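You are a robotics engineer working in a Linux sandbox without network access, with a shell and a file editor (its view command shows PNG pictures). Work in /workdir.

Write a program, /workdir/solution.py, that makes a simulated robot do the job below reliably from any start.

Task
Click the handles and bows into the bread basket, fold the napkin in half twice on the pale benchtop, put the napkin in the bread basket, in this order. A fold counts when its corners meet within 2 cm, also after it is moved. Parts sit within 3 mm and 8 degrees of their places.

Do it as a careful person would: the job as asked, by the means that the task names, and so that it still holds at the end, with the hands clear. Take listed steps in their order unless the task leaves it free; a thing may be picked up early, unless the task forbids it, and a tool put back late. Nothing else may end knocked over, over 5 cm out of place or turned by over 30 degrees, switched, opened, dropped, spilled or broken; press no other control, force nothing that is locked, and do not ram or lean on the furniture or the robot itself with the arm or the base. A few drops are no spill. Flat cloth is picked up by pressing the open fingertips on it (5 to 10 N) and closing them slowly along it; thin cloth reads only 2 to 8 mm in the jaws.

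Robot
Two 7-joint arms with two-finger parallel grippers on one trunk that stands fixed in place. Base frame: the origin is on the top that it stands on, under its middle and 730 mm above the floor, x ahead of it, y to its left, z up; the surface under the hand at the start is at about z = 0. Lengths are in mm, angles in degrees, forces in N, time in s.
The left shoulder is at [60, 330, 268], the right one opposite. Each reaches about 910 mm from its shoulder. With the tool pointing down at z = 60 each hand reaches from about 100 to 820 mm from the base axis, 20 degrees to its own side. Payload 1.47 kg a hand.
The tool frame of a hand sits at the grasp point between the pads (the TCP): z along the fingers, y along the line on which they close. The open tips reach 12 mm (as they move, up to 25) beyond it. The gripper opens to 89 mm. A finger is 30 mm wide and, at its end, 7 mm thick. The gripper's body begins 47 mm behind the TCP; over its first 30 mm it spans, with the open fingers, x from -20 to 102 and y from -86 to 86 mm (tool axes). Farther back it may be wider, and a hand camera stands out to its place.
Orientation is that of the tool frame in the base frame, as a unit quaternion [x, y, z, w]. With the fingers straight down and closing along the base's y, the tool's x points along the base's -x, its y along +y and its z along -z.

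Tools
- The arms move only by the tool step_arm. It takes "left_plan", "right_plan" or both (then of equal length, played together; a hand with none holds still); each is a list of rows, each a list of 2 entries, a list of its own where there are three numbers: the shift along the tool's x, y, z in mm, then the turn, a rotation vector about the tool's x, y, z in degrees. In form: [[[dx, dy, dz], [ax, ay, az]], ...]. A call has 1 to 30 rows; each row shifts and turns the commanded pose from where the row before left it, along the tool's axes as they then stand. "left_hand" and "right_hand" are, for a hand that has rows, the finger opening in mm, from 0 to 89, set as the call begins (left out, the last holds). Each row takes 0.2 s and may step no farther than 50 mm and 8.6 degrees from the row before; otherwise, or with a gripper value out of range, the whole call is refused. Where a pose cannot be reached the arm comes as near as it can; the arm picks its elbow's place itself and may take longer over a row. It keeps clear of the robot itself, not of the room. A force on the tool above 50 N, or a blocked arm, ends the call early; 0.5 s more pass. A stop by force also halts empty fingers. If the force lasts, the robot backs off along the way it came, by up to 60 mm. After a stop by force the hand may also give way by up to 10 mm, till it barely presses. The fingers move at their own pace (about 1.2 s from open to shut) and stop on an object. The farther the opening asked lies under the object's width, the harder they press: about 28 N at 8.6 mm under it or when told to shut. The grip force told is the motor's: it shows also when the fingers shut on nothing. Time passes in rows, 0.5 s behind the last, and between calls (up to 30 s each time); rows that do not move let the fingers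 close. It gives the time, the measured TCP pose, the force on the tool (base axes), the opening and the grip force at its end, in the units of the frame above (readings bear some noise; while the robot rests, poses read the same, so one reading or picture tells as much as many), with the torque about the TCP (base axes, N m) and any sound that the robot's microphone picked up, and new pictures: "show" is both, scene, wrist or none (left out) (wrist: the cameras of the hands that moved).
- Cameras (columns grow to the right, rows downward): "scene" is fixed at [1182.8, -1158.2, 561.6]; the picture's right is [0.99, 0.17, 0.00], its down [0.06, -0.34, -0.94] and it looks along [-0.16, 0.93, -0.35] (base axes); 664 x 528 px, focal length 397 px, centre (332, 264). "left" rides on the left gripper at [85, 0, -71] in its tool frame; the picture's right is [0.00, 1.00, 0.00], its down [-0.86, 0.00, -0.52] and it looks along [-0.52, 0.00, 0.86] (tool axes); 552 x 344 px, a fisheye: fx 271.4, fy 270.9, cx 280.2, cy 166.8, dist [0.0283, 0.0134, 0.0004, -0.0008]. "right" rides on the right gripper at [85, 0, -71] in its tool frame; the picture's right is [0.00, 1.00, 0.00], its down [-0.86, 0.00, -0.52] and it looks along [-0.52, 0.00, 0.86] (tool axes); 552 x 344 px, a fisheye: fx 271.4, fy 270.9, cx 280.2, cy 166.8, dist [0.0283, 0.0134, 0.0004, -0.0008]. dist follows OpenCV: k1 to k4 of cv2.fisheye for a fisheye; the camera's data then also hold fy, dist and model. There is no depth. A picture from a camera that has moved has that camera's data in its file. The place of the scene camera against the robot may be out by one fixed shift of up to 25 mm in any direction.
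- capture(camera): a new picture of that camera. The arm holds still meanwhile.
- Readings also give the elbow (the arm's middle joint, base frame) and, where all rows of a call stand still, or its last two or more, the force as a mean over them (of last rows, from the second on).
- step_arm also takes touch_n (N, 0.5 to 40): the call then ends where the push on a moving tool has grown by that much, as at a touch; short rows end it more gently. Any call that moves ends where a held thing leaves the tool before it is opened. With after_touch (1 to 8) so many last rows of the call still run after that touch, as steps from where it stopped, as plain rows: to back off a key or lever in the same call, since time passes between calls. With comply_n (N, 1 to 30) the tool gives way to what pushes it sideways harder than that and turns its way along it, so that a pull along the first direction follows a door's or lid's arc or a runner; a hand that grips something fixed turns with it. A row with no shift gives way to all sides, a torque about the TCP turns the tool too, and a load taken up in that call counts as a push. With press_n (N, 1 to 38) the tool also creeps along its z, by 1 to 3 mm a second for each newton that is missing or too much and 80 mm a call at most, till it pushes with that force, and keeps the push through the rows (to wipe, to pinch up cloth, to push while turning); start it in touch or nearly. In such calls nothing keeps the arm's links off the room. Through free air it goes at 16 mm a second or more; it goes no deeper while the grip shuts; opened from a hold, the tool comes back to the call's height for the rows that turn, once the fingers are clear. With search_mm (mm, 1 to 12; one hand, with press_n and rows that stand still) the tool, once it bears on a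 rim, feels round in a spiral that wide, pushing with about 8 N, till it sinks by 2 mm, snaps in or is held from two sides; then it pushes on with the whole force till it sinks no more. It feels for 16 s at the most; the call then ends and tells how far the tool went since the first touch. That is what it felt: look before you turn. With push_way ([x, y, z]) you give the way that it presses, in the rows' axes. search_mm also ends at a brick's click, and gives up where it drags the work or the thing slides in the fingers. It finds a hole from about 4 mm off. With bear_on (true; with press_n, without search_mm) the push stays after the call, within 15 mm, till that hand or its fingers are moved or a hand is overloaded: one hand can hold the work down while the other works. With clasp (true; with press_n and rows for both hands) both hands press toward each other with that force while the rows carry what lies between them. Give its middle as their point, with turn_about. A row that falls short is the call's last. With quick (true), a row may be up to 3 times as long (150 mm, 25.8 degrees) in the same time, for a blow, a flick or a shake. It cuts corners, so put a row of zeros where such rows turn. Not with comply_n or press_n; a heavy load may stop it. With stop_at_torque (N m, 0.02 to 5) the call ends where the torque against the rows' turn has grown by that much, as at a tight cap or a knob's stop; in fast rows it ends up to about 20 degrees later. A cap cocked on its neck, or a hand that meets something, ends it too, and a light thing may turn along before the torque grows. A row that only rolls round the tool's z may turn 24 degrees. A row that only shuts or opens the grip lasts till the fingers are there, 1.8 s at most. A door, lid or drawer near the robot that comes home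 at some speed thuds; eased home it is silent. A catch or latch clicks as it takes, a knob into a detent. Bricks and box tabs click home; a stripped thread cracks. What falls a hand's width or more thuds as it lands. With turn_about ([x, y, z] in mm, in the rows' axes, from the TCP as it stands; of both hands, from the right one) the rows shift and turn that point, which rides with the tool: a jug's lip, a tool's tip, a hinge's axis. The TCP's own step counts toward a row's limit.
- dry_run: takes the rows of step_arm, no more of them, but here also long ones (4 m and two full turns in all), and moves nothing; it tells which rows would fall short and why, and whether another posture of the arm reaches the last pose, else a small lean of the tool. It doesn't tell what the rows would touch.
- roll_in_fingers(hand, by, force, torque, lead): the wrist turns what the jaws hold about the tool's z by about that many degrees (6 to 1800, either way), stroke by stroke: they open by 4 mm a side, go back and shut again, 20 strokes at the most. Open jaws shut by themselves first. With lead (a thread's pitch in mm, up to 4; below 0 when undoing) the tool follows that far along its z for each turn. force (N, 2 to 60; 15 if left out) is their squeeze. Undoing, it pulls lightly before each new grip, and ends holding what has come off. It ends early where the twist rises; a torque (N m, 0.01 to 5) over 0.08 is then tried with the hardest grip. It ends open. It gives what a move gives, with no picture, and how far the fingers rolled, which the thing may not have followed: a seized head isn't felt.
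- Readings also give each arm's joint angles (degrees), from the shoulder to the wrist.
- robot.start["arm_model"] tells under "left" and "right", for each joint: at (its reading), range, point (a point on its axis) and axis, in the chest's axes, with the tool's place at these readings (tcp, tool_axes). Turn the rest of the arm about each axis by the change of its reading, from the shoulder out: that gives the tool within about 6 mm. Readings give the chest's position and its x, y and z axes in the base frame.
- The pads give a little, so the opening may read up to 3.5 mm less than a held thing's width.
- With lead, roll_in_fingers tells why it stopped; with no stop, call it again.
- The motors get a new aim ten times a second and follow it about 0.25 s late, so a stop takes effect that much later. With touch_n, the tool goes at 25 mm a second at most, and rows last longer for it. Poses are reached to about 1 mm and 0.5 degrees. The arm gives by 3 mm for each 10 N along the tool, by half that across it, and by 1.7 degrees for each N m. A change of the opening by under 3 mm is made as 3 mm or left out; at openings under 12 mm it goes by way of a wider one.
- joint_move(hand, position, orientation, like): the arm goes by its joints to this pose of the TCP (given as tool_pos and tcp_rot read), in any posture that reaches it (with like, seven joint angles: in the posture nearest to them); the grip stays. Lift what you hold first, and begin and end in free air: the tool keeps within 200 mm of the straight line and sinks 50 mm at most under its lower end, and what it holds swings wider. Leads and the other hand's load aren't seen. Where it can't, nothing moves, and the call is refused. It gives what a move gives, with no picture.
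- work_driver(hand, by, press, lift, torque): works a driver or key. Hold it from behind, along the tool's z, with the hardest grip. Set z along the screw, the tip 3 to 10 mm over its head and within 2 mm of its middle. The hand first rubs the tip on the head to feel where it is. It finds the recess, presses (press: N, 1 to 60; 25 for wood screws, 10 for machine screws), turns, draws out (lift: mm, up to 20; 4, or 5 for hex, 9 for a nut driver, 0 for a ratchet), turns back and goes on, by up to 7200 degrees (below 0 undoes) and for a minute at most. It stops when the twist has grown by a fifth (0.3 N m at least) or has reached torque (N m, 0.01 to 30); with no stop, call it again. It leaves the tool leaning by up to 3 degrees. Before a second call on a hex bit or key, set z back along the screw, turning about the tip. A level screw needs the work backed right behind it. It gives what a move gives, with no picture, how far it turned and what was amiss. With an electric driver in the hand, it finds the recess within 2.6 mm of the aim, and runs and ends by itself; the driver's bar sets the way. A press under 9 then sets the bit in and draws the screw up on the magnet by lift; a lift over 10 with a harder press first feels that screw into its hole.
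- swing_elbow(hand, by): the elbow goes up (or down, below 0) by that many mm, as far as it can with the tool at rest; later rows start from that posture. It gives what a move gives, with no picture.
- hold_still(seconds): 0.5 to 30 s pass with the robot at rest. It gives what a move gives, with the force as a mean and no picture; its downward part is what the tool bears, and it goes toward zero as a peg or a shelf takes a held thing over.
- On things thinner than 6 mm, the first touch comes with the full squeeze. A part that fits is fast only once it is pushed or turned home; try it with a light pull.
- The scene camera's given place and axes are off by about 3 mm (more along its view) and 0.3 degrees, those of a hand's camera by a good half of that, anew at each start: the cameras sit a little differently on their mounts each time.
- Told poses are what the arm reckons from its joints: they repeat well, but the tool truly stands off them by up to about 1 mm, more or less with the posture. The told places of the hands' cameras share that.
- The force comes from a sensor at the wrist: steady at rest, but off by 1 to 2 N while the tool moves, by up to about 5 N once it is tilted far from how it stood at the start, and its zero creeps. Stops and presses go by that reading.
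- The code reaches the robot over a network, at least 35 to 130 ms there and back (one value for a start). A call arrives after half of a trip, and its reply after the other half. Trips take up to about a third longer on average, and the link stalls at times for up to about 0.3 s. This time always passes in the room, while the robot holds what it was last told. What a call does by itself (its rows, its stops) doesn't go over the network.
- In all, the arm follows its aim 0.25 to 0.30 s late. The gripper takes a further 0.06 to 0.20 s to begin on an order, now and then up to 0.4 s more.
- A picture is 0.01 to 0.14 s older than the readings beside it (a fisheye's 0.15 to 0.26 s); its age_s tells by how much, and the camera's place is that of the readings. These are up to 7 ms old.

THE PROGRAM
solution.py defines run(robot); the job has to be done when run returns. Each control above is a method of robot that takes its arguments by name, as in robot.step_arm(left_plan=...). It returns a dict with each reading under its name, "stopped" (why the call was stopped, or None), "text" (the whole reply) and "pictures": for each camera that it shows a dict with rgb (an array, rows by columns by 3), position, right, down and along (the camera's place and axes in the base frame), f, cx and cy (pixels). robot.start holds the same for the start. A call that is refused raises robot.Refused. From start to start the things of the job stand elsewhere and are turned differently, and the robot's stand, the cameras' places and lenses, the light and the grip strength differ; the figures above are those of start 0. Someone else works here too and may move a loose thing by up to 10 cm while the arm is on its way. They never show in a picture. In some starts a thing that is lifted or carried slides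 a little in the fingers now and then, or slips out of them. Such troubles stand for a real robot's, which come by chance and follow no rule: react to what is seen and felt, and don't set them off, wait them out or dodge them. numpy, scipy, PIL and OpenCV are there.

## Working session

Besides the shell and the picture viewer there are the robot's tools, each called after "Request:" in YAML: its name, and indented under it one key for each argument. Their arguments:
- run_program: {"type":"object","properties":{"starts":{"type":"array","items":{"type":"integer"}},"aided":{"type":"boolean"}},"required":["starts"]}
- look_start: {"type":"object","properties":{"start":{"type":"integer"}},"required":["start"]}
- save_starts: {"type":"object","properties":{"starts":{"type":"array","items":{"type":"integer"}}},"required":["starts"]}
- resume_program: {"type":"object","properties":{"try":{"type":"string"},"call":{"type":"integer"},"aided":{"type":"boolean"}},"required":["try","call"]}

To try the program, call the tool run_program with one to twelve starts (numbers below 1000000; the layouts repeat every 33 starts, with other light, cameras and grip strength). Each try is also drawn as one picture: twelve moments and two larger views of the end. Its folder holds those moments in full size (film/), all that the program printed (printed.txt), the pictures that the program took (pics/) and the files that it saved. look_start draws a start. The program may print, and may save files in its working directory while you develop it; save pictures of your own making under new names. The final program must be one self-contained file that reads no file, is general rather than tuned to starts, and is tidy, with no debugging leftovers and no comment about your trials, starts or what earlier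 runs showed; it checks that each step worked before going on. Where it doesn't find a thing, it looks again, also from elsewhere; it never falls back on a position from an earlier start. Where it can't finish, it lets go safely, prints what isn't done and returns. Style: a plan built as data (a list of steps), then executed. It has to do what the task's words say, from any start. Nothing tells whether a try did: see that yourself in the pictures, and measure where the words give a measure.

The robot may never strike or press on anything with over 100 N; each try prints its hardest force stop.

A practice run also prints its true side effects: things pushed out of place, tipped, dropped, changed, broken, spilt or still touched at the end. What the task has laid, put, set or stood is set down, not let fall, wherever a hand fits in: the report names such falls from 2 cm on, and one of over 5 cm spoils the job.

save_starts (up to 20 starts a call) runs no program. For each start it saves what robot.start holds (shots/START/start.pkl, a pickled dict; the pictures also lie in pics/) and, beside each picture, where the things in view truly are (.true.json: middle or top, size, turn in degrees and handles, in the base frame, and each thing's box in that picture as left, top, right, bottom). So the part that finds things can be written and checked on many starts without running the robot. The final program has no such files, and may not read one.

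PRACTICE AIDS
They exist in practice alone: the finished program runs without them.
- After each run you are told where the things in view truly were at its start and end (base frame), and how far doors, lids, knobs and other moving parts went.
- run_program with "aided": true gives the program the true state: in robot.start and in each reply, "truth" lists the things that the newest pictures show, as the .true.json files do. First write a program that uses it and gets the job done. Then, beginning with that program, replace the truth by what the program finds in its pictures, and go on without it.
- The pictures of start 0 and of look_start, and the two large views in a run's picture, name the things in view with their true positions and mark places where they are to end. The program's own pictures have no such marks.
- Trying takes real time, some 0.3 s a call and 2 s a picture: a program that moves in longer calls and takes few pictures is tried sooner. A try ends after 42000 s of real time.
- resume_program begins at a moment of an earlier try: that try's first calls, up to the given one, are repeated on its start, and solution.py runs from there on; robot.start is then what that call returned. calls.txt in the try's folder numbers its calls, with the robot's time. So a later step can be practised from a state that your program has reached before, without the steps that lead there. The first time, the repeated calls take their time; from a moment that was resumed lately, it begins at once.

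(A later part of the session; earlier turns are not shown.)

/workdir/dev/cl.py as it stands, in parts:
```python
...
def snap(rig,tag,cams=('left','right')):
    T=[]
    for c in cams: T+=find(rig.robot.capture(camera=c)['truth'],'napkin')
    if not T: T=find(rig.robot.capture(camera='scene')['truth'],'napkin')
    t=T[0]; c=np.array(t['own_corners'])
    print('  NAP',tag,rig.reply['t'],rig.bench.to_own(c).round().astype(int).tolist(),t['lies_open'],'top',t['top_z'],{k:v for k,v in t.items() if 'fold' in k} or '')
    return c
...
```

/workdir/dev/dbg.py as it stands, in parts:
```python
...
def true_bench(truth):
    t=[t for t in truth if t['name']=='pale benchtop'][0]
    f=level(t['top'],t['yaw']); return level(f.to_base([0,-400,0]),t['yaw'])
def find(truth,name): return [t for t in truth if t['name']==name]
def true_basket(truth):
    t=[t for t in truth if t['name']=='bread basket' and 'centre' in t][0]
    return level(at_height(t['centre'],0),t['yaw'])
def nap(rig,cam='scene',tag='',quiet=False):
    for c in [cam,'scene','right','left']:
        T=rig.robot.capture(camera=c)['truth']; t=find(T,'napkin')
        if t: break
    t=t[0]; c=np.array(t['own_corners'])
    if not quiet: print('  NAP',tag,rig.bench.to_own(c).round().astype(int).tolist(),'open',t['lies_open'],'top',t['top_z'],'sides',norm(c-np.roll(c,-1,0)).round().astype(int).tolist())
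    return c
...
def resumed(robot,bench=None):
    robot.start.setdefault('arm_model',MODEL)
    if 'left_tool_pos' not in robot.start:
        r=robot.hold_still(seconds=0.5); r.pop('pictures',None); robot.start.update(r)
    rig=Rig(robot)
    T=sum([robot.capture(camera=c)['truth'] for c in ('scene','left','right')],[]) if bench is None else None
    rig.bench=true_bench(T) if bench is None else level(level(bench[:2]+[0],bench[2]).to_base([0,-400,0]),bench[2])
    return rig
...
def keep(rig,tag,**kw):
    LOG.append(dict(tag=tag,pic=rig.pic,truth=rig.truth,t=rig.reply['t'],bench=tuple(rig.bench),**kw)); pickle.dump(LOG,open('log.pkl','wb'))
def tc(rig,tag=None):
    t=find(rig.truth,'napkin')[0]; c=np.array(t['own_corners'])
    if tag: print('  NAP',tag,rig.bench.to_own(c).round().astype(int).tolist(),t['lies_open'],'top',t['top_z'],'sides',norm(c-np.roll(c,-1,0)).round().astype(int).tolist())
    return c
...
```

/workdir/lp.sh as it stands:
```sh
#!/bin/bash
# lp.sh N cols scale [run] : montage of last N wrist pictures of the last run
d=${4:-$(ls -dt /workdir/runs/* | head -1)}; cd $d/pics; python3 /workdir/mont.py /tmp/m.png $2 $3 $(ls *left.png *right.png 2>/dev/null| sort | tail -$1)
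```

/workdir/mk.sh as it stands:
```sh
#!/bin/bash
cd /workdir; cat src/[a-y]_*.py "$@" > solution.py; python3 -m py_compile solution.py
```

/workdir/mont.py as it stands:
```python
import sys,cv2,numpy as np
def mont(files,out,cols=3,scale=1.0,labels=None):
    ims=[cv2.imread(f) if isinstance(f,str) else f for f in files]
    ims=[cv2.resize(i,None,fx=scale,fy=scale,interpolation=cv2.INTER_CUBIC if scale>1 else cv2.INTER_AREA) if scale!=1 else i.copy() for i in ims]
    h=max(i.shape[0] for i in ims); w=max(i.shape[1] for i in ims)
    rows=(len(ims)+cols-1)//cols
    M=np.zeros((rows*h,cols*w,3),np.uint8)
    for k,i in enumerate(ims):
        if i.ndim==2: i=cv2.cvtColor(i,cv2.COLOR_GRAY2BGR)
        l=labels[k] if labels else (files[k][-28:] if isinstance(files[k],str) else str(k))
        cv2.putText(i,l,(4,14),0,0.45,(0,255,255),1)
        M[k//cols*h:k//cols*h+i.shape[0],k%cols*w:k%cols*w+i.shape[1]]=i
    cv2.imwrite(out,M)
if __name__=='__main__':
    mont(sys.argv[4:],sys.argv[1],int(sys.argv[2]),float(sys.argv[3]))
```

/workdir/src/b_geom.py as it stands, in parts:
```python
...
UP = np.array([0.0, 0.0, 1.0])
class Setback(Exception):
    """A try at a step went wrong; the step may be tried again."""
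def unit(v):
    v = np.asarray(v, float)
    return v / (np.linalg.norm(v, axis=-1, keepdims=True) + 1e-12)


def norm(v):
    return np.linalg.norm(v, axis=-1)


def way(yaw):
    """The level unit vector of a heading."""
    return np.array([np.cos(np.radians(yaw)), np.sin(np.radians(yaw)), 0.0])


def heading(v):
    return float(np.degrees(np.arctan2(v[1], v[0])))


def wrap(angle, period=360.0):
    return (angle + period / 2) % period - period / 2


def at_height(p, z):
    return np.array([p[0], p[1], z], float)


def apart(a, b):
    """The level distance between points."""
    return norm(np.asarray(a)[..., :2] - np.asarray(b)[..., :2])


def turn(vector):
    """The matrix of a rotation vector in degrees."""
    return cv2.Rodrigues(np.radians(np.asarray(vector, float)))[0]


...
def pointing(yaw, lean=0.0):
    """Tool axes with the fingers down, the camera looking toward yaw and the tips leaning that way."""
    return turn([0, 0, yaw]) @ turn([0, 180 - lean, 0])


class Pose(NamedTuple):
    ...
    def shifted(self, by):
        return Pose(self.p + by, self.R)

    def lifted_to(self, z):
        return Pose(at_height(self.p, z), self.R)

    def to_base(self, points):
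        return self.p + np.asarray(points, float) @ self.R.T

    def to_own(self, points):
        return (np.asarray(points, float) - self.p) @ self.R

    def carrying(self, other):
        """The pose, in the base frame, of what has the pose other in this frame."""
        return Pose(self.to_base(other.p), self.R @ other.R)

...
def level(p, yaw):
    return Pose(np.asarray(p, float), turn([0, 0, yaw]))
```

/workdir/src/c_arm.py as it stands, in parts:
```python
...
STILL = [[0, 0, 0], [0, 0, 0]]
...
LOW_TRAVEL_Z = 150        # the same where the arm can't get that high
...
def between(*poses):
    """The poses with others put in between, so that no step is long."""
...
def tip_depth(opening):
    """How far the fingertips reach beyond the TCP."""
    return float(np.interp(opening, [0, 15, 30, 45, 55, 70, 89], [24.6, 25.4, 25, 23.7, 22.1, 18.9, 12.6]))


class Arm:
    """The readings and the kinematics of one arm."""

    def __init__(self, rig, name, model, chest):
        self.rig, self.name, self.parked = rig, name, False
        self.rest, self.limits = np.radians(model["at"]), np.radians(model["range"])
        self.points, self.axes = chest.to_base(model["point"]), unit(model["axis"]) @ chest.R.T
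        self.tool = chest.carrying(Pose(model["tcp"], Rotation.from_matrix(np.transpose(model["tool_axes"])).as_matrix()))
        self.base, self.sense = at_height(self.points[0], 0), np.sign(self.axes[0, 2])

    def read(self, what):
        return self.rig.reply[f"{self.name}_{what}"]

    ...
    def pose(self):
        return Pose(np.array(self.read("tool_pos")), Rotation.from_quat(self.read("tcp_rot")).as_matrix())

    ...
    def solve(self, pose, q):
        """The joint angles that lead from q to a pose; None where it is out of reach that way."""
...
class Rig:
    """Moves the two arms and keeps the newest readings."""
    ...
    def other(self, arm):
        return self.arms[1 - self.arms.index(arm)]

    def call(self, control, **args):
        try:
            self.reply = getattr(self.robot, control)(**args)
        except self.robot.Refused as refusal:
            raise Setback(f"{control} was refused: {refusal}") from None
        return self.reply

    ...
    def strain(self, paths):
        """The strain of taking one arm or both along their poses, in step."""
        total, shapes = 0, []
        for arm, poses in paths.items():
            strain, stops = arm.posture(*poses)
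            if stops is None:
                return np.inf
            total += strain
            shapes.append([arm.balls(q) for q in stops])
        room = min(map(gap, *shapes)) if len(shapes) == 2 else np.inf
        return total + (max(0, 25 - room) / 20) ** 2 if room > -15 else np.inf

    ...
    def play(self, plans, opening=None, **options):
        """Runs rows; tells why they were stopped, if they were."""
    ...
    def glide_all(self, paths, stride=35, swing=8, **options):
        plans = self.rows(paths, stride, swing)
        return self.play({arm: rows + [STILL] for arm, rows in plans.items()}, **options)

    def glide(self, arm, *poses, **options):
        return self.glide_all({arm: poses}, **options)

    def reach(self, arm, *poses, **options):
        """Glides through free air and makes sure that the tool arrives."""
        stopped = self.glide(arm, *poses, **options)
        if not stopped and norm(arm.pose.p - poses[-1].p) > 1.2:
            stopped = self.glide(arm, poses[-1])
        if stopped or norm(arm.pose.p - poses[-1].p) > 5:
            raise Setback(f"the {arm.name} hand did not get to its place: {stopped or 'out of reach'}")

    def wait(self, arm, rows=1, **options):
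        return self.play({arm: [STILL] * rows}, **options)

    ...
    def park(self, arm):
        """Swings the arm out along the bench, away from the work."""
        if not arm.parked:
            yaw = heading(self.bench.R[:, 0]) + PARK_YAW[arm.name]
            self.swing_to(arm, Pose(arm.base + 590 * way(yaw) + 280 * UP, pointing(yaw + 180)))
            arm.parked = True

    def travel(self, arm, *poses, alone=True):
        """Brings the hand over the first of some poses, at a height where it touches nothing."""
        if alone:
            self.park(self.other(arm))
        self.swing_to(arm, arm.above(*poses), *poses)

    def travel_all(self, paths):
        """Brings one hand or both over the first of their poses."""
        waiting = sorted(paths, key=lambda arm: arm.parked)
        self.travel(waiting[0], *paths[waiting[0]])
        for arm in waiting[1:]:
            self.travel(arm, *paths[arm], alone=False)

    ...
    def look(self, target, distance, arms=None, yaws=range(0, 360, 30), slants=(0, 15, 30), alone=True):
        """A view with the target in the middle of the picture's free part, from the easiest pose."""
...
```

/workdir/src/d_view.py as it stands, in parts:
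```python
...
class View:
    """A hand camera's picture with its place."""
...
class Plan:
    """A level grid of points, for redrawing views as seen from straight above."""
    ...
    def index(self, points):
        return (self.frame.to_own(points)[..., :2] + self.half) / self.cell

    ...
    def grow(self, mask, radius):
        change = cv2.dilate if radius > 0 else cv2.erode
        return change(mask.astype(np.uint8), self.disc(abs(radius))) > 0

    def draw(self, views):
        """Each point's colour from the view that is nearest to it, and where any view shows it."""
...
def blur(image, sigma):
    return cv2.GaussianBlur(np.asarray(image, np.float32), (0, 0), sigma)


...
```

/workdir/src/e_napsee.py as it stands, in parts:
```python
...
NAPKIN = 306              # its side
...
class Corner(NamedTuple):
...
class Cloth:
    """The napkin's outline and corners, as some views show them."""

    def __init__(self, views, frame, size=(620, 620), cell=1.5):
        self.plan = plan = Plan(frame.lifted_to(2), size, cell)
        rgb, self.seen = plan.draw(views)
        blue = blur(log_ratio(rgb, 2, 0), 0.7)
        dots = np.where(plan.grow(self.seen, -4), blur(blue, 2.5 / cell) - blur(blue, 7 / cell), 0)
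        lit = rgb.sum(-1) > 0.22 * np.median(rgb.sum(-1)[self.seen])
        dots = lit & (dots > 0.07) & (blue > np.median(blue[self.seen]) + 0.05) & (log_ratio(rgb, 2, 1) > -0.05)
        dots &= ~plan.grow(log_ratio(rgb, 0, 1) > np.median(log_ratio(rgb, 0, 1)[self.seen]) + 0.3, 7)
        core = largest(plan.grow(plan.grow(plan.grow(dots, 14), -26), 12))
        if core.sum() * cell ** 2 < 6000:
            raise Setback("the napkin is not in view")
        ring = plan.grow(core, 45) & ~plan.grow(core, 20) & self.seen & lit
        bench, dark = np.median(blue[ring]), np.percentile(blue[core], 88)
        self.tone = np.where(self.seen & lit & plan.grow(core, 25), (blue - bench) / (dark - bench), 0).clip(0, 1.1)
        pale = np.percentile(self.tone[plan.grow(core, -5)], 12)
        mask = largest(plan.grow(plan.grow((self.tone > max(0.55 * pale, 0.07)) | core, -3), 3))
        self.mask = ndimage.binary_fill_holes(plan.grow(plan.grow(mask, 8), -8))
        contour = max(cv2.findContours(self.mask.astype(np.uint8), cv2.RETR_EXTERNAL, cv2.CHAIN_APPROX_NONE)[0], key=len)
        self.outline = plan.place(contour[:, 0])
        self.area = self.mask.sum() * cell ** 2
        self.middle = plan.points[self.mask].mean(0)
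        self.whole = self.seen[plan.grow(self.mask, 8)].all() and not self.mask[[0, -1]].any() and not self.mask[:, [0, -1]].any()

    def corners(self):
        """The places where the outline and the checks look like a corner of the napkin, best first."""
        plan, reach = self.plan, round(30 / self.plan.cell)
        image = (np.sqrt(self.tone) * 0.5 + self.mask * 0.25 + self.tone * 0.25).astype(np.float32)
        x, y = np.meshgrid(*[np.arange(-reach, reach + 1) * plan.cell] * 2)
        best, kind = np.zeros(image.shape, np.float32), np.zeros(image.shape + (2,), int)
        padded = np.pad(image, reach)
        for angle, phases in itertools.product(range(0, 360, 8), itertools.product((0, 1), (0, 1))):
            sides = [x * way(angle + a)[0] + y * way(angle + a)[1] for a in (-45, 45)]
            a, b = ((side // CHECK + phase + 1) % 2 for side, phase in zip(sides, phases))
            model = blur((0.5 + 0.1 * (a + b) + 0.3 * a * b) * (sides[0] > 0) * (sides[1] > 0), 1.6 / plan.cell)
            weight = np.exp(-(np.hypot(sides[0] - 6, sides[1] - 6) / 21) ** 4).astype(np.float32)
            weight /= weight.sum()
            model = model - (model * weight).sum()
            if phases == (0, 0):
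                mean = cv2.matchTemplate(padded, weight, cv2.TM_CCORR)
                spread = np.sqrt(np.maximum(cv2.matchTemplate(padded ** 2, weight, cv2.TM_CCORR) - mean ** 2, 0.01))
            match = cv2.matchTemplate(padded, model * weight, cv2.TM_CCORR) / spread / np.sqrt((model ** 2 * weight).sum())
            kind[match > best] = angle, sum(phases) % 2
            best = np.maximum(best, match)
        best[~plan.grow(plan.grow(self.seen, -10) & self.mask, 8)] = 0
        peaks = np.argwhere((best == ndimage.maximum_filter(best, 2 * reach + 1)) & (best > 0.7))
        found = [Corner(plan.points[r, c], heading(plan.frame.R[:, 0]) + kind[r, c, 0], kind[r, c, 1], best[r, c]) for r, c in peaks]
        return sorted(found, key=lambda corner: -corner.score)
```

View /tmp/m.png

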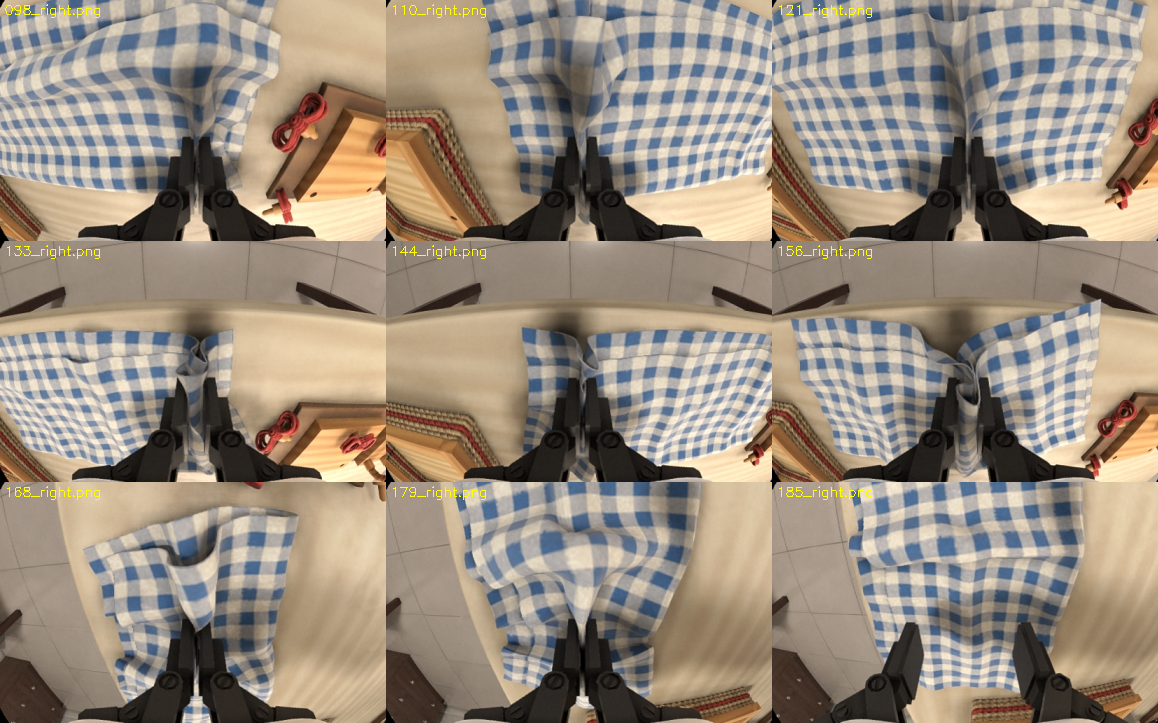

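```bash
cd /workdir
cat > dev/f4.py <<'E'
def wpinch(rig,arm,P,w=55,f=8):
    rig.reach(arm,P.lifted_to(tip_depth(w)+28),opening=w)
    rig.glide(arm,P.lifted_to(tip_depth(w)-4),stride=5,touch_n=4); z=arm.pose.p[2]
    rig.wait(arm,3,press_n=f); rig.wait(arm,2,opening=0,press_n=f); o=arm.opening
    rig.glide(arm,arm.pose.lifted_to(50),stride=10); print('  wpinch z',round(z,1),o,'->',arm.opening)
@guarded
def run(robot):
    rig=resumed(robot,[276,-247,135]); L,R=rig.arms; B=rig.bench; by=heading(B.R[:,0]); rig.park(L)
    W=lambda u,v,z=0:B.to_base([u,v,z]); e=B.R[:,0]
    P=Pose(W(14,80,25),pointing(by+90)); rig.travel(R,P); wpinch(rig,R,P); snap(rig,'pinched',['right'])
    at=lambda u,z:Pose(W(u,130,z),P.R)
    rig.glide(R,P.lifted_to(170),at(70,170),stride=15); rig.call('hold_still',seconds=1); snap(rig,'hang',['right','scene'])
    rig.glide(R,at(60,150),at(20,135),at(-90,45),at(-115,34),stride=15); snap(rig,'laid',['right'])
    rig.wait(R,2,opening=34); rig.glide(R,R.pose.lifted_to(170),stride=15); c=snap(rig,'up',['right'])
    rig.look(W(-60,130),270,[R])
E
./mk.sh dev/dbg.py dev/cl.py dev/f4.py
```

```text
(no output)
```

Request:
resume_program:
  try: "029_start2"
  call: 65
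  aided: true

```text
start 2: the program ran to its end; ended at 153 s after 20 calls; force stops 0; side effects: none; picture: runs/031_start2/film.png
truly, at the start (base frame, mm): rope handle middle [731.0, -373.0, 44.0], turned 126.0 degrees; rope handle middle [701.0, -332.0, 44.0], turned 126.0 degrees; twine bow middle [543.0, -222.0, 19.0], turned 71.0 degrees; twine bow middle [664.0, -223.0, 25.0], turned 126.0 degrees; twine bow middle [607.0, -160.0, 11.0], turned -169.0 degrees; napkin middle [341.0, -247.0, 12.0], its own corners [[486.0, -210.0, 1.0], [415.0, -236.0, 1.0], [180.0, -270.0, 1.0], [381.0, -323.0, 1.0]], 30% lying open; pale benchtop top [276.0, -247.0, 0.0], turned 135.0 degrees; bread basket top [187.0, 103.0, 5.0], turned 135.0 degrees; bread basket middle [187.0, 103.0, 23.0], turned 135.0 degrees; handle board middle [666.0, -284.0, 11.0], turned 126.0 degrees
truly, at the end (base frame, mm): rope handle middle [731.0, -373.0, 44.0], turned 126.0 degrees; rope handle middle [701.0, -332.0, 44.0], turned 126.0 degrees; twine bow middle [543.0, -222.0, 19.0], turned 71.0 degrees; twine bow middle [664.0, -223.0, 25.0], turned 126.0 degrees; twine bow middle [608.0, -160.0, 11.0], turned -167.0 degrees; napkin middle [501.0, -108.0, 4.0], its own corners [[512.0, 4.0, 8.0], [489.0, -12.0, 8.0], [507.0, -12.0, 1.0], [502.0, -2.0, 4.0]], 26% lying open; pale benchtop top [276.0, -247.0, 0.0], turned 135.0 degrees; bread basket top [187.0, 103.0, 5.0], turned 135.0 degrees; handle board middle [666.0, -284.0, 11.0], turned 126.0 degrees; bread basket middle [187.0, 103.0, 23.0], turned 135.0 degrees
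  wpinch z 24.2 3.7 -> 3.7
  NAP pinched 136.2 [[132, 0, 6], [134, 26, 4], [-108, 23, 1], [-105, 7, 3]] 0.41 top 49.0 
  NAP hang 141.8 [[78, 60, 14], [84, 87, 14], [66, 80, 15], [69, 67, 14]] 0.05 top 171.0 
  NAP laid 146.3 [[11, 56, 7], [15, 84, 9], [3, 70, 1], [13, 67, 5]] 0.23 top 40.0 
  NAP up 150.9 [[11, 56, 8], [16, 83, 8], [3, 70, 1], [13, 67, 4]] 0.26 top 29.0
```

```bash
cd /workdir && ./lp.sh 5 3 0.7
```

```text
(no output)
```

View /tmp/m.png

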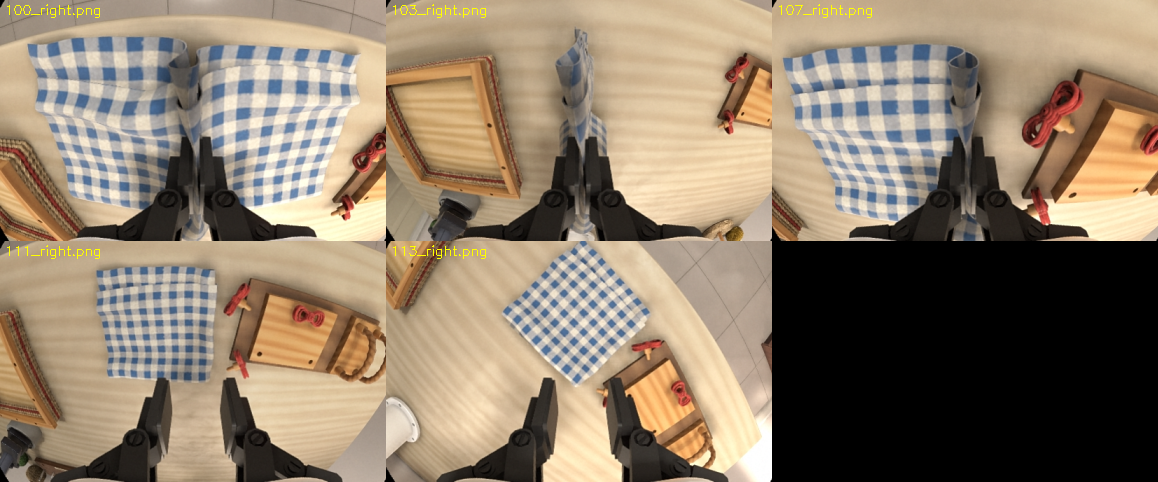

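```bash
cd /workdir && tail -1 runs/031_start2/calls.txt
python3 - <<'E'
s=open('dev/f4.py').read()
open('dev/cl.py','a').write(s[:s.index('@guarded')])
open('dev/f5.py','w').write('''
@guarded
def run(robot):
    rig=resumed(robot,[276,-247,135]); L,R=rig.arms; B=rig.bench; by=heading(B.R[:,0]); L.parked=True
    W=lambda u,v,z=0:B.to_base([u,v,z]); e=B.R[:,0]
    for back,w in ((32,55),(14,55),(25,70)):
        c=B.to_own(snap(rig,'before',['right'])); nose=c[:,0].mean()-150; v=c[:,1].mean()+68
        P=Pose(W(nose+back,v,25),pointing(by+90)); rig.travel(R,P); print(back,w); wpinch(rig,R,P,w); snap(rig,'pinched',['right'])
        at=lambda u,z:Pose(W(u,v,z),P.R)
        rig.glide(R,at(nose+back+80,160),at(110,170),stride=15); rig.call('hold_still',seconds=1); snap(rig,'hang',['right'])
        rig.glide(R,at(100,145),at(60,130),at(-45,45),at(-70,34),stride=15); snap(rig,'laid',['right'])
        rig.wait(R,2,opening=34); rig.glide(R,R.pose.lifted_to(170),stride=15)
    snap(rig,'up',['right'])
''')
E
./mk.sh dev/dbg.py dev/cl.py dev/f5.py
```

```text
85 153.3 s capture
```

Request:
resume_program:
  try: "031_start2"
  call: 85
  aided: true

```text
start 2: the program ran to its end; ended at 233 s after 47 calls; force stops 0; side effects: none; picture: runs/032_start2/film.png
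truly, at the start (base frame, mm): rope handle middle [731.0, -373.0, 44.0], turned 126.0 degrees; rope handle middle [701.0, -332.0, 44.0], turned 126.0 degrees; twine bow middle [543.0, -222.0, 19.0], turned 71.0 degrees; twine bow middle [664.0, -223.0, 25.0], turned 126.0 degrees; twine bow middle [607.0, -160.0, 11.0], turned -169.0 degrees; napkin middle [341.0, -247.0, 12.0], its own corners [[486.0, -210.0, 1.0], [415.0, -236.0, 1.0], [180.0, -270.0, 1.0], [381.0, -323.0, 1.0]], 30% lying open; pale benchtop top [276.0, -247.0, 0.0], turned 135.0 degrees; bread basket top [187.0, 103.0, 5.0], turned 135.0 degrees; bread basket middle [187.0, 103.0, 23.0], turned 135.0 degrees; handle board middle [666.0, -284.0, 11.0], turned 126.0 degrees
truly, at the end (base frame, mm): rope handle middle [731.0, -373.0, 44.0], turned 126.0 degrees; rope handle middle [701.0, -332.0, 44.0], turned 126.0 degrees; twine bow middle [543.0, -222.0, 19.0], turned 71.0 degrees; twine bow middle [664.0, -223.0, 25.0], turned 126.0 degrees; twine bow middle [608.0, -160.0, 11.0], turned -167.0 degrees; napkin middle [494.0, -101.0, 7.0], its own corners [[499.0, 9.0, 10.0], [477.0, -11.0, 9.0], [514.0, -3.0, 1.0], [505.0, 5.0, 3.0]], 24% lying open; pale benchtop top [276.0, -247.0, 0.0], turned 135.0 degrees; bread basket top [187.0, 103.0, 5.0], turned 135.0 degrees; handle board middle [666.0, -284.0, 11.0], turned 126.0 degrees; bread basket middle [187.0, 103.0, 23.0], turned 135.0 degrees
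  NAP before 153.3 [[11, 56, 8], [16, 83, 8], [3, 70, 1], [13, 67, 4]] 0.26 top 29.0 
32 55
  wpinch z 25.2 6.3 -> 6.3
  NAP pinched 165.0 [[-7, 55, 7], [-5, 84, 8], [-13, 68, 1], [-4, 65, 5]] 0.21 top 41.0 
  NAP hang 171.6 [[118, 60, 38], [127, 87, 39], [96, 79, 36], [113, 68, 35]] 0.08 top 165.0 
  NAP laid 176.0 [[34, 58, 8], [37, 87, 9], [26, 68, 1], [36, 67, 6]] 0.21 top 32.0 
  NAP before 180.6 [[35, 58, 7], [38, 86, 9], [26, 68, 1], [36, 67, 6]] 0.23 top 29.0 
14 55
  wpinch z 24.9 9.6 -> 4.1
  NAP pinched 191.2 [[8, 55, 7], [12, 85, 9], [2, 66, 1], [12, 64, 6]] 0.22 top 43.0 
  NAP hang 197.6 [[117, 64, 22], [127, 95, 24], [104, 74, 24], [111, 68, 23]] 0.08 top 165.0 
  NAP laid 201.9 [[47, 60, 9], [50, 91, 9], [34, 62, 1], [44, 61, 6]] 0.23 top 34.0 
  NAP before 206.5 [[48, 59, 7], [50, 91, 9], [34, 62, 1], [45, 61, 6]] 0.25 top 26.0 
25 70
  wpinch z 21.6 4.1 -> 4.1
  NAP pinched 217.7 [[5, 57, 7], [8, 88, 7], [-8, 60, 1], [2, 58, 5]] 0.19 top 56.0 
  NAP hang 223.8 [[119, 66, 50], [124, 92, 51], [98, 73, 56], [105, 69, 51]] 0.08 top 180.0 
  NAP laid 228.2 [[23, 62, 12], [25, 91, 10], [3, 59, 1], [16, 59, 4]] 0.2 top 45.0 
  NAP up 232.8 [[23, 61, 10], [25, 91, 9], [4, 59, 1], [16, 60, 3]] 0.24 top 30.0
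```

```bash
cd /workdir && ./lp.sh 12 4 0.6
```

```text
(no output)
```

View /tmp/m.png

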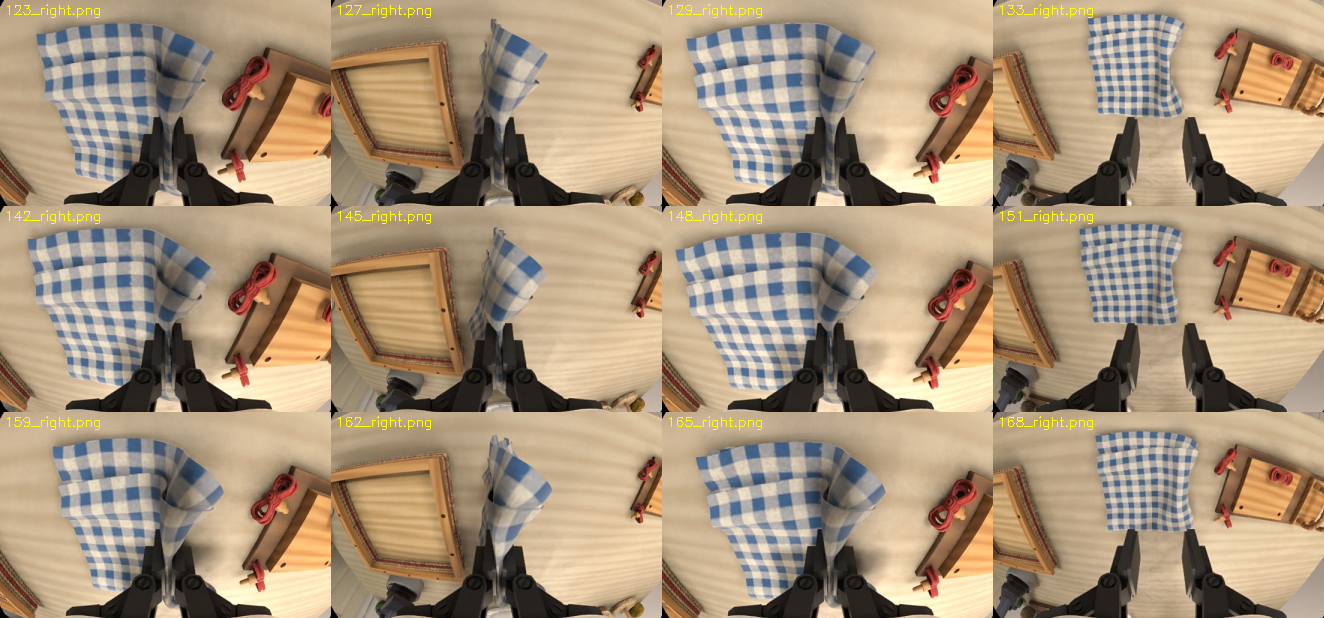

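```bash
cd /workdir; cat > /tmp/st.py <<'E'
import pickle,glob,sys
exec(''.join(open(f'/workdir/src/{f}').read() for f in sorted(__import__('os').listdir('/workdir/src')) if f[0]<'y'))
sys.path.insert(0,'/workdir'); from mont import mont
ims=[];labs=[]
for f in sorted(glob.glob('/workdir/runs/01[23]_start*/log.pkl')):
    s=int(f.split('start')[1].split('/')[0])
    L=[l for l in pickle.load(open(f,'rb')) if l['tag']=='napkin']
    if not L: continue
    l=L[0]; T=l['truth']; t=[x for x in T if x['name']=='napkin'][0]; b=[x for x in T if x['name']=='pale benchtop'][0]
    B=level(level(b['top'],b['yaw']).to_base([0,-400,0]),b['yaw']); c=np.array(t['own_corners'])
    m=B.to_own(c).mean(0); P=Plan(level(at_height(B.to_base([m[0],m[1]+30,0]),6),b['yaw']),(260,400),1.25)
    im=P.draw([View(l['pic'])])[0].astype(np.uint8)[...,::-1].copy()
    for i,k in enumerate(P.index(c).astype(int)): cv2.circle(im,tuple(k),4,[(0,0,255),(0,200,0),(255,0,255),(0,255,255)][i],1)
    ims.append(im); labs.append(f'{s} {B.to_own(c)[0,:2].round()}')
mont(ims[:12],'/tmp/m.png',6,1,labs)
E
python3 /tmp/st.py
```

```text
(no output)
```

View /tmp/m.png

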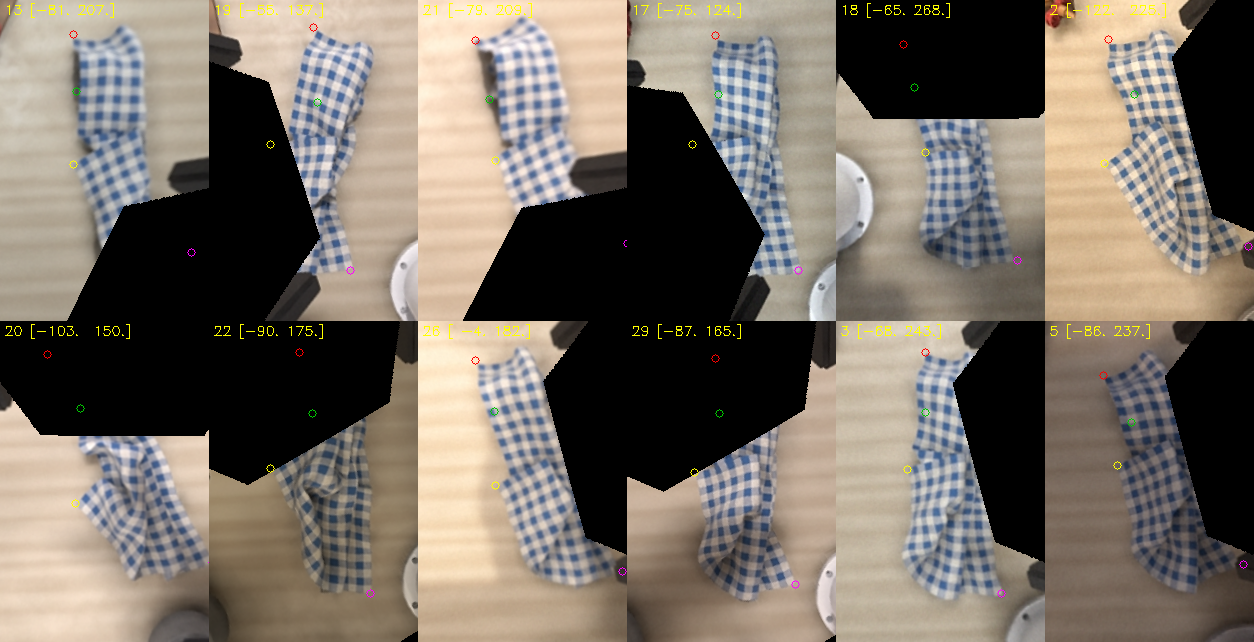

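```bash
cd /workdir && python3 - <<'E'
s=open('src/c_arm.py').read()
s=s.replace('''class Arm:
''','''def hand_points(opening):
    """Points on the hand's outside in the tool frame, from the fingertips back to the camera."""
    half, tip = opening / 2, tip_depth(opening)
    outline = [(15, half + 7, tip), (15, half + 8, tip - 12), (15, half + 15, tip - 28), (15, half + 22, tip - 44),
               (15, half + 32, tip - 58), (20, 56 + opening / 3, -47), (20, 25, -47), (20, 56 + opening / 3, -80)]
    fingers = [(x * a, y * b, z) for x, y, z in outline for a in (-1, 0, 1) for b in (-1, 1)]
    return np.array(fingers + [(x, y, z) for x in (45, 65, 85, 102) for y in (-22, 0, 22) for z in (-47, -90)])


class Box(NamedTuple):
    pose: Pose
    half: tuple

    def distance(self, points):
        beyond = np.abs(self.pose.to_own(points)) - self.half
        return norm(np.maximum(beyond, 0)) + np.minimum(beyond.max(-1), 0)


def room(pose, opening, boxes):
    """How far the hand keeps from some boxes."""
    points = pose.to_base(hand_points(opening))
    return min((box.distance(points).min() for box in boxes), default=np.inf)


class Arm:
''').replace("        room = min(map(gap, *shapes)) if len(shapes) == 2 else np.inf\n        return total + (max(0, 25 - room) / 20) ** 2 if room > -15 else np.inf","        least = min(map(gap, *shapes)) if len(shapes) == 2 else np.inf\n        return total + (max(0, 25 - least) / 20) ** 2 if least > -15 else np.inf")
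open('src/c_arm.py','w').write(s)
E
cat > src/m_napkin.py <<'E'
# ---------------------------------------------------------------- handling the napkin

NARROW_PINCH = 32         # takes the top layer
WIDE_PINCH = 55           # takes all layers
INSET = 16                # of a pinch at a corner: from the side hem ...
LIP = 25                  # ... and from the hem that its ridge runs along
HELD_SPAN = NAPKIN - 2 * INSET
HEM_AT = 35               # how far from the bench's edge the front hem is laid
OVER_THE_EDGE = [(70, 430), (-25, 390), (-25, 265), (90, 225)]     # depth and height of the hands


class Pinch(NamedTuple):
    p: np.ndarray
    ridge: float          # heading of the pleat that it makes; pleats form best along the weave
    width: float = NARROW_PINCH

    def pose(self, flip):
        return Pose(at_height(self.p, tip_depth(self.width)), pointing(self.ridge + flip))


def corner_pinch(corner, toward):
    """The pinch at a corner, along that hem of it which leads toward a point."""
    side = np.sign(wrap(heading(toward - corner.p) - corner.inward))
    along, inward = corner.inward + 45 * side, corner.inward - 45 * side
    return Pinch(corner.p + INSET * way(along) + LIP * way(inward), along)


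def leaning(arm, pose, axis, leans=(0, -15, 15, -30, 30, -45, 45)):
    """The pose tilted about an axis as far as eases the arm."""
    poses = {lean: Pose(pose.p, turn(lean * axis) @ pose.R) for lean in leans}
    return poses[min(poses, key=lambda lean: arm.strain(poses[lean]) + (lean / 28) ** 2)]


class NapkinWork:
    """Spreads the napkin, folds it twice and lays it in the basket."""

    def __init__(self, scene):
        self.scene, self.rig = scene, scene.rig
        self.left, self.right = self.rig.arms

    # ---- looking

    def look(self, again=True):
        """The napkin as it lies now; a second view tells its true corners from folds."""
        for _ in range(4):
            target = at_height(self.scene.napkin_at, 0)
            view = self.rig.look(target, 440)
            cloth = Cloth([view], level(target, self.scene.yaw))
            self.scene.napkin_at = cloth.middle
            if cloth.whole:
                break
        if not again:
            return cloth, []
        yaw = heading(view.eye.R[:, 1] * -1)
        second = self.rig.look(at_height(cloth.middle, 0), 400, yaws=yaw + np.arange(90, 271, 30), slants=(20, 10, 30))
        return cloth, agreeing(cloth, Cloth([second], cloth.plan.frame))

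    # ---- pinching

    def take(self, grips):
        """Presses the open fingertips on the cloth and shuts them; grips holds a pose and a width by arm."""
        rig = self.rig
        for arm, (pose, width) in grips.items():
            rig.reach(arm, pose.shifted(50 * UP), opening=width)
            rig.glide(arm, pose.shifted(-4 * UP), stride=5, touch_n=4)
        for arm, (pose, width) in grips.items():
            for wider in (0, 12):
                if wider:
                    rig.reach(arm, pose.shifted(25 * UP), opening=width + wider)
                    rig.glide(arm, pose.shifted(-8 * UP), stride=5, touch_n=4)
                rig.wait(arm, 2, press_n=8)
                rig.wait(arm, 2, opening=0, press_n=8)
                rig.glide(arm, arm.pose.shifted(8 * UP))
                if arm.opening > 1:
                    break
        rig.glide_all({arm: [arm.pose.shifted(20 * UP)] for arm in grips}, stride=10)
        self.check_hold(grips)

    def check_hold(self, arms):
        if min(arm.opening for arm in arms) < 1:
            raise Setback("the napkin is not in the fingers")

    def carry(self, paths, stride=22, **options):
        stopped = self.rig.glide_all(paths, stride=stride, **options)
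        self.check_hold(paths)
        if stopped and "touch_n" not in options:
            raise Setback(f"the napkin could not be carried: {stopped}")

    def let_go(self, arms, opening=36):
        self.rig.play({arm: [STILL] * 2 for arm in arms}, opening=opening)
        self.rig.glide_all({arm: [arm.pose.shifted(70 * UP)] for arm in arms}, stride=20)

    def fits(self, poses, opening, margin=5):
        return all(room(pose, opening, self.scene.boxes) > margin for pose in poses)

    # ---- with both hands

    def abreast(self, facings, span, stops):
        """Poses of both hands side by side over the work area; stops are depths and heights."""
        area = self.scene.area
        return {arm: [leaning(arm, area.carrying(Pose(np.array([side * span / 2, depth, z]), pointing(facings[arm]))),
                              area.R[:, 0]) for depth, z in stops]
                for arm, side in ((self.left, 1), (self.right, -1))}

    def plan_pair(self, first, second, stops, either_way):
        """The easiest way for both hands to pinch two places and bring them abreast, with its strain."""
        area, options = self.scene.area, [(np.inf, None)]
        span = apart(first.p, second.p)
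        onward = {facing: self.abreast({self.left: facing, self.right: facing}, HELD_SPAN, stops) for facing in (0, 180)}
        for pinches in [(first, second), (second, first)][:1 + either_way]:
            twist = wrap(self.scene.yaw - heading(pinches[0].p - pinches[1].p))
            middle = (pinches[0].p + pinches[1].p) / 2
            for flips in itertools.product((0, 180), (0, 180)) if abs(twist) < 125 else ():
                paths, facings = {}, {}
                for arm, pinch, flip in zip(self.rig.arms, pinches, flips):
                    pose = pinch.pose(flip)
                    facings[arm] = 180 * (abs(wrap(pinch.ridge + flip + twist - self.scene.yaw)) > 90)
                    halfway = turn([0, 0, twist / 2])
                    centre = at_height((middle + area.to_base([0, 130, 0])) / 2, 200)
                    paths[arm] = [pose.lifted_to(LOW_TRAVEL_Z), pose, pose.lifted_to(90),
                                  Pose(centre + halfway @ (pinch.p - middle), halfway @ pose.R)]
                if not self.fits([path[1] for path in paths.values()], NARROW_PINCH):
                    continue
                for arm, hang in self.abreast(facings, min(span, HELD_SPAN), [(130, 300)]).items():
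                    paths[arm] += hang
                strain = self.rig.strain({arm: path + onward[facings[arm]][arm] for arm, path in paths.items()})
                options.append((strain + (twist / 100) ** 2, (paths, facings)))
        return min(options, key=lambda option: option[0])

    def hang(self, paths):
        """Takes the napkin up with both hands, along poses from plan_pair."""
        self.rig.travel_all({arm: path[1:] for arm, path in paths.items()})
        self.take({arm: (path[1], NARROW_PINCH) for arm, path in paths.items()})
        self.carry({arm: path[2:] for arm, path in paths.items()}, stride=28)

    def shake_out(self, pairs):
        """Hangs the napkin taut between two pinches and draws it onto the bench over the front edge."""
        stops = OVER_THE_EDGE + [(HEM_AT + 205, 130), (HEM_AT + 255, 80)]
        for first, second in pairs:
            strain, plan = self.plan_pair(first, second, stops, either_way=True)
            if strain < 14:
                break
        else:
            return False
        paths, facings = plan
        self.hang(paths)
        self.carry(self.abreast(facings, 300, [(130, 300)]), stride=5, touch_n=4)
        span = apart(self.left.pose.p, self.right.pose.p) - 6
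        self.carry(self.abreast(facings, span, stops))
        self.let_go(self.rig.arms, 45)
        self.scene.napkin_at = self.scene.area.to_base([0, HEM_AT + 140, 0])
        return True

    # ---- with one hand

    def plan_single(self, pinches, route):
        """The easiest arm and poses for one of some pinches; route gives the choices of onward poses."""
        options = []
        for rank, pinch in enumerate(pinches):
            for arm, flip in itertools.product(self.rig.arms, (0, 180)):
                pose = pinch.pose(flip)
                if self.fits([pose], pinch.width) and np.isfinite(arm.strain(pose)):
                    for onward in route(arm, pose):
                        if self.fits(between(pose, *onward), 30):
                            strain = arm.strain(pose.lifted_to(LOW_TRAVEL_Z), pose, *onward)
                            options.append((strain + 3 * rank, arm, pinch, pose, onward))
        strain, *choice = min(options, key=lambda option: option[0], default=[np.inf])
        if np.isinf(strain):
            raise Setback("no hand can take the napkin where it lies")
        return choice

    def draw_near(self, pinches):
        """Drags the napkin by one pinch to where both hands reach it."""
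        area = self.scene.area

        def route(arm, pose):
            own = area.to_own(pose.p)
            side = 1 if own[0] <= area.to_own(self.scene.napkin_at)[0] + 60 else -1
            stops = [pose.p + 15 * UP, area.to_base([np.clip(own[0], -110, 110), 45, 45]), area.to_base([side * 125, 60, 40])]
            twist = wrap(heading(stops[2] - stops[1]) - heading(pose.p - self.scene.napkin_at)) / 2
            for spin in (twist, 0):
                yield [Pose(p, turn([0, 0, spin * i / 2]) @ pose.R) for i, p in enumerate(stops)]

        arm, pinch, pose, onward = self.plan_single(pinches, route)
        self.rig.travel(arm, pose, *onward)
        self.take({arm: (pose, pinch.width)})
        self.carry({arm: onward})
        self.let_go([arm])
        self.scene.napkin_at = area.to_base([0, 130, 0])

    # ---- steps

    def spread(self):
        """One round of opening the napkin out; tells whether its front hem lies ready for the first fold."""
        cloth, corners = self.look()
        self.hem = front_hem(cloth, corners, self.scene.area)
        if self.hem is not None:
            return True
        pairs = pinch_pairs(cloth, corners)
        if not self.shake_out(pairs[:2]):
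            self.draw_near(sorted(pairs[0], key=lambda pinch: self.scene.area.to_own(pinch.p)[1]))
        return False


def agreeing(cloth, other):
    """The corners that two views show at the same place, low on the bench."""
    found = []
    for a, b in itertools.product(cloth.corners(), other.corners()):
        if a.parity == b.parity and abs(wrap(a.inward - b.inward)) < 20 and apart(a.p, b.p) < 25:
            p, miss = meeting([cloth.eye, other.eye], [a.p, b.p])
            if miss < 4 and p[2] < 14:
                found.append(Corner(at_height(p, 0), a.inward + wrap(b.inward - a.inward) / 2, a.parity,
                                    (a.score + b.score) / 2 - 0.004 * max(0, p[2] - 4)))
    return sorted((corner for corner in found if corner.score > 0.9), key=lambda corner: -corner.score)


def meeting(eyes, points):
    """The point nearest to the lines from some eyes through some points, and how far it misses them."""
    across = [np.eye(3) - np.outer(ray, ray) for ray in unit(np.array(points) - eyes)]
    p = np.linalg.solve(sum(across), sum(A @ eye for A, eye in zip(across, eyes)))
    return p, max(norm(A @ (p - eye)) for A, eye in zip(across, eyes))


def front_hem(cloth, corners, area):
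    """The left and right corner of a hem that lies straight and faces the front, if there is one."""
    for left, right in itertools.permutations(corners, 2):
        along = heading(left.p - right.p)
        hem = np.linspace(left.p, right.p, 20)
        if (left.parity != right.parity and abs(apart(left.p, right.p) - NAPKIN + 4) < 16
                and abs(wrap(along - heading(area.R[:, 0]))) < 50
                and max(abs(wrap(left.inward - along - 135)), abs(wrap(right.inward - along - 45))) < 20
                and apart(hem[:, None], cloth.outline).min(1).max() < 25):
            return left, right
    return None


def pinch_pairs(cloth, corners):
    """Pairs of pinches to hang the napkin from, best first: the longer a hem they span, the better."""
    pairs = []
    for a, b in itertools.combinations(corners, 2):
        if a.parity != b.parity and apart(a.p, b.p) > 110:
            pairs.append((NAPKIN * min(a.score, b.score) ** 4, corner_pinch(a, b.p), corner_pinch(b, a.p)))
    for corner, side in itertools.product(corners, (-1, 1)):
        along, inward = way(corner.inward + 45 * side), way(corner.inward - 45 * side)
        steps = np.arange(10, NAPKIN, 4)
        run = steps[np.argmin(np.r_[cloth.covers(corner.p + steps[:-1, None] * along + 22 * inward), False])]
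        end = cloth.pinch_near(corner.p + (run - INSET) * along)
        if apart(end.p, corner.p) > 130:
            pairs.append((0.8 * run * corner.score ** 4, corner_pinch(corner, end.p), end))
    far = apart(cloth.outline[::4, None], cloth.outline[::4])
    ends = [cloth.pinch_near(cloth.outline[4 * i]) for i in np.unravel_index(far.argmax(), far.shape)]
    pairs.append((0, *ends))
    return [pair[1:] for pair in sorted(pairs, key=lambda pair: -pair[0])]


E
python3 - <<'E'
s=open('/workdir/src/e_napsee.py').read()
s=s.replace('''    def __init__(self, views, frame, size=(620, 620), cell=1.5):
        self.plan = plan''','''    def __init__(self, views, frame, size=(620, 620), cell=1.5):
        self.eye = views[0].eye.p
        self.plan = plan''')
s=s.replace('''    def corners(self):''','''    def covers(self, points):
        column, row = np.moveaxis(self.plan.index(points), -1, 0)
        return ndimage.map_coordinates(self.mask, [row, column], order=0)

    def pinch_near(self, point):
        """A pinch near a point of the rim, with both fingertips on the cloth and its ridge along the weave."""
        inner = self.plan.points[self.plan.grow(self.mask, -LIP + 3)]
        p = inner[apart(inner, point).argmin()]
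        down, across = np.gradient(blur(self.tone, 1))
        near = apart(self.plan.points, p) < 22
        weave = np.degrees(np.angle(((across + 1j * down)[near] ** 4).sum())) / 4 + heading(self.plan.frame.R[:, 0])
        rim = heading(self.outline[apart(self.outline, p).argmin()] - p) + 90
        return Pinch(at_height(p, 0), rim + wrap(weave - rim, 90))

    def corners(self):''')
open('/workdir/src/e_napsee.py','w').write(s)
E
cat > dev/ts.py <<'E'
class TrueScene:
    def __init__(self,rig,T,handles=False):
        self.rig=rig; self.basket=true_basket(T); b=find(T,'handle board')[0]; self.board=level(at_height(b['centre'],0),b['yaw'])
        self.napkin_at=np.array(find(T,'napkin')[0]['centre'],float); self.yaw=heading(rig.bench.R[:,0]); self.area=rig.bench
        k=self.basket
        self.boxes=[Box(self.board.lifted_to(11),(130,60,11))]+[Box(k.carrying(level(turn([0,0,a])@[117.5,0,23],a)),(7.5,125,23)) for a in(0,90,180,270)]
        self.boxes+=[Box(k.carrying(level([x,0,73],0)),(7,47,28)) for x in(-117.5,117.5)]+[Box(k.carrying(level([0,117.5,54],0)),(95,11,9))]
def fullstart(robot):
    rig=Rig(robot); T=robot.start['truth']; rig.bench=true_bench(T)
    cap=robot.capture
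    def see(arm):
        r=cap(camera=arm.name); rig.truth=r.get('truth'); rig.pic=r['pictures'][arm.name]; keep(rig,'v'); return View(rig.pic)
    rig.see=see
    return rig,TrueScene(rig,T)
def which(rig,p):
    c=tc(rig); d=apart(c,p); return f'c{d.argmin()}:{d.min():.0f}'
E
cat > dev/g1.py <<'E'
@guarded
def run(robot):
    rig,scene=fullstart(robot); N=NapkinWork(scene)
    look=N.look
    def loud(*a):
        cloth,cs=look(*a); tc(rig,f't{rig.reply["t"]:.0f}'); print('   seen',[(which(rig,c.p),round(float(c.score),2)) for c in cs]); return cloth,cs
    N.look=loud
    take=N.take
    def ltake(g):
        print('   take',[(a.name[0],which(rig,p.p),rig.bench.to_own(p.p)[:2].round().tolist()) for a,(p,w) in g.items()],end=' ')
        try: take(g)
        finally: print([a.opening for a in g])
    N.take=ltake
    for i in range(4):
        try:
            if N.spread(): print('READY'); return
        except Setback as e:
            print('   setback',e)
            held=[a for a in rig.arms if a.opening<20]
            if held:
                rig.glide_all({a:[a.pose.lifted_to(70)] for a in held}); N.let_go(held)
    N.look()
E
./mk.sh dev/dbg.py dev/ts.py dev/g1.py; python3 -c "
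import pickle
s=pickle.load(open('shots/2/start.pkl','rb')); print([k for k in s if 'truth' in k]); import json; print(json.load(open('shots/2/pics/000_scene.true.json')).keys())"; grep -n "def true_bench" -A3 dev/dbg.py | head -3; cat dev/c3.py | head -8
```

```text
[]
dict_keys(['time_s', 'things'])
9:def true_bench(truth):
10-    t=[t for t in truth if t['name']=='pale benchtop'][0]
11-    f=level(t['top'],t['yaw']); return level(f.to_base([0,-400,0]),t['yaw'])
def run(robot):
    rig=Rig(robot); T=robot.start['truth']; rig.bench=true_bench(T); L,R=rig.arms; by=heading(rig.bench.R[:,0]); hook(rig)
    W=lambda u,v,z: rig.bench.to_base([u,v,z])
    m=np.array(find(T,'napkin')[0]['centre']) if find(T,'napkin') else W(0,350,0)
    V=two_views(rig,m,'start'); c=tc(rig,'start')
    cl=Cloth(V,level(m,0)); k=min(cl.corners(),key=lambda k:apart(k.p,c[0])); print('corner err',(k.p-c[0]).round(),round(k.score,2))
    opts=[]
    for arm in rig.arms:
```

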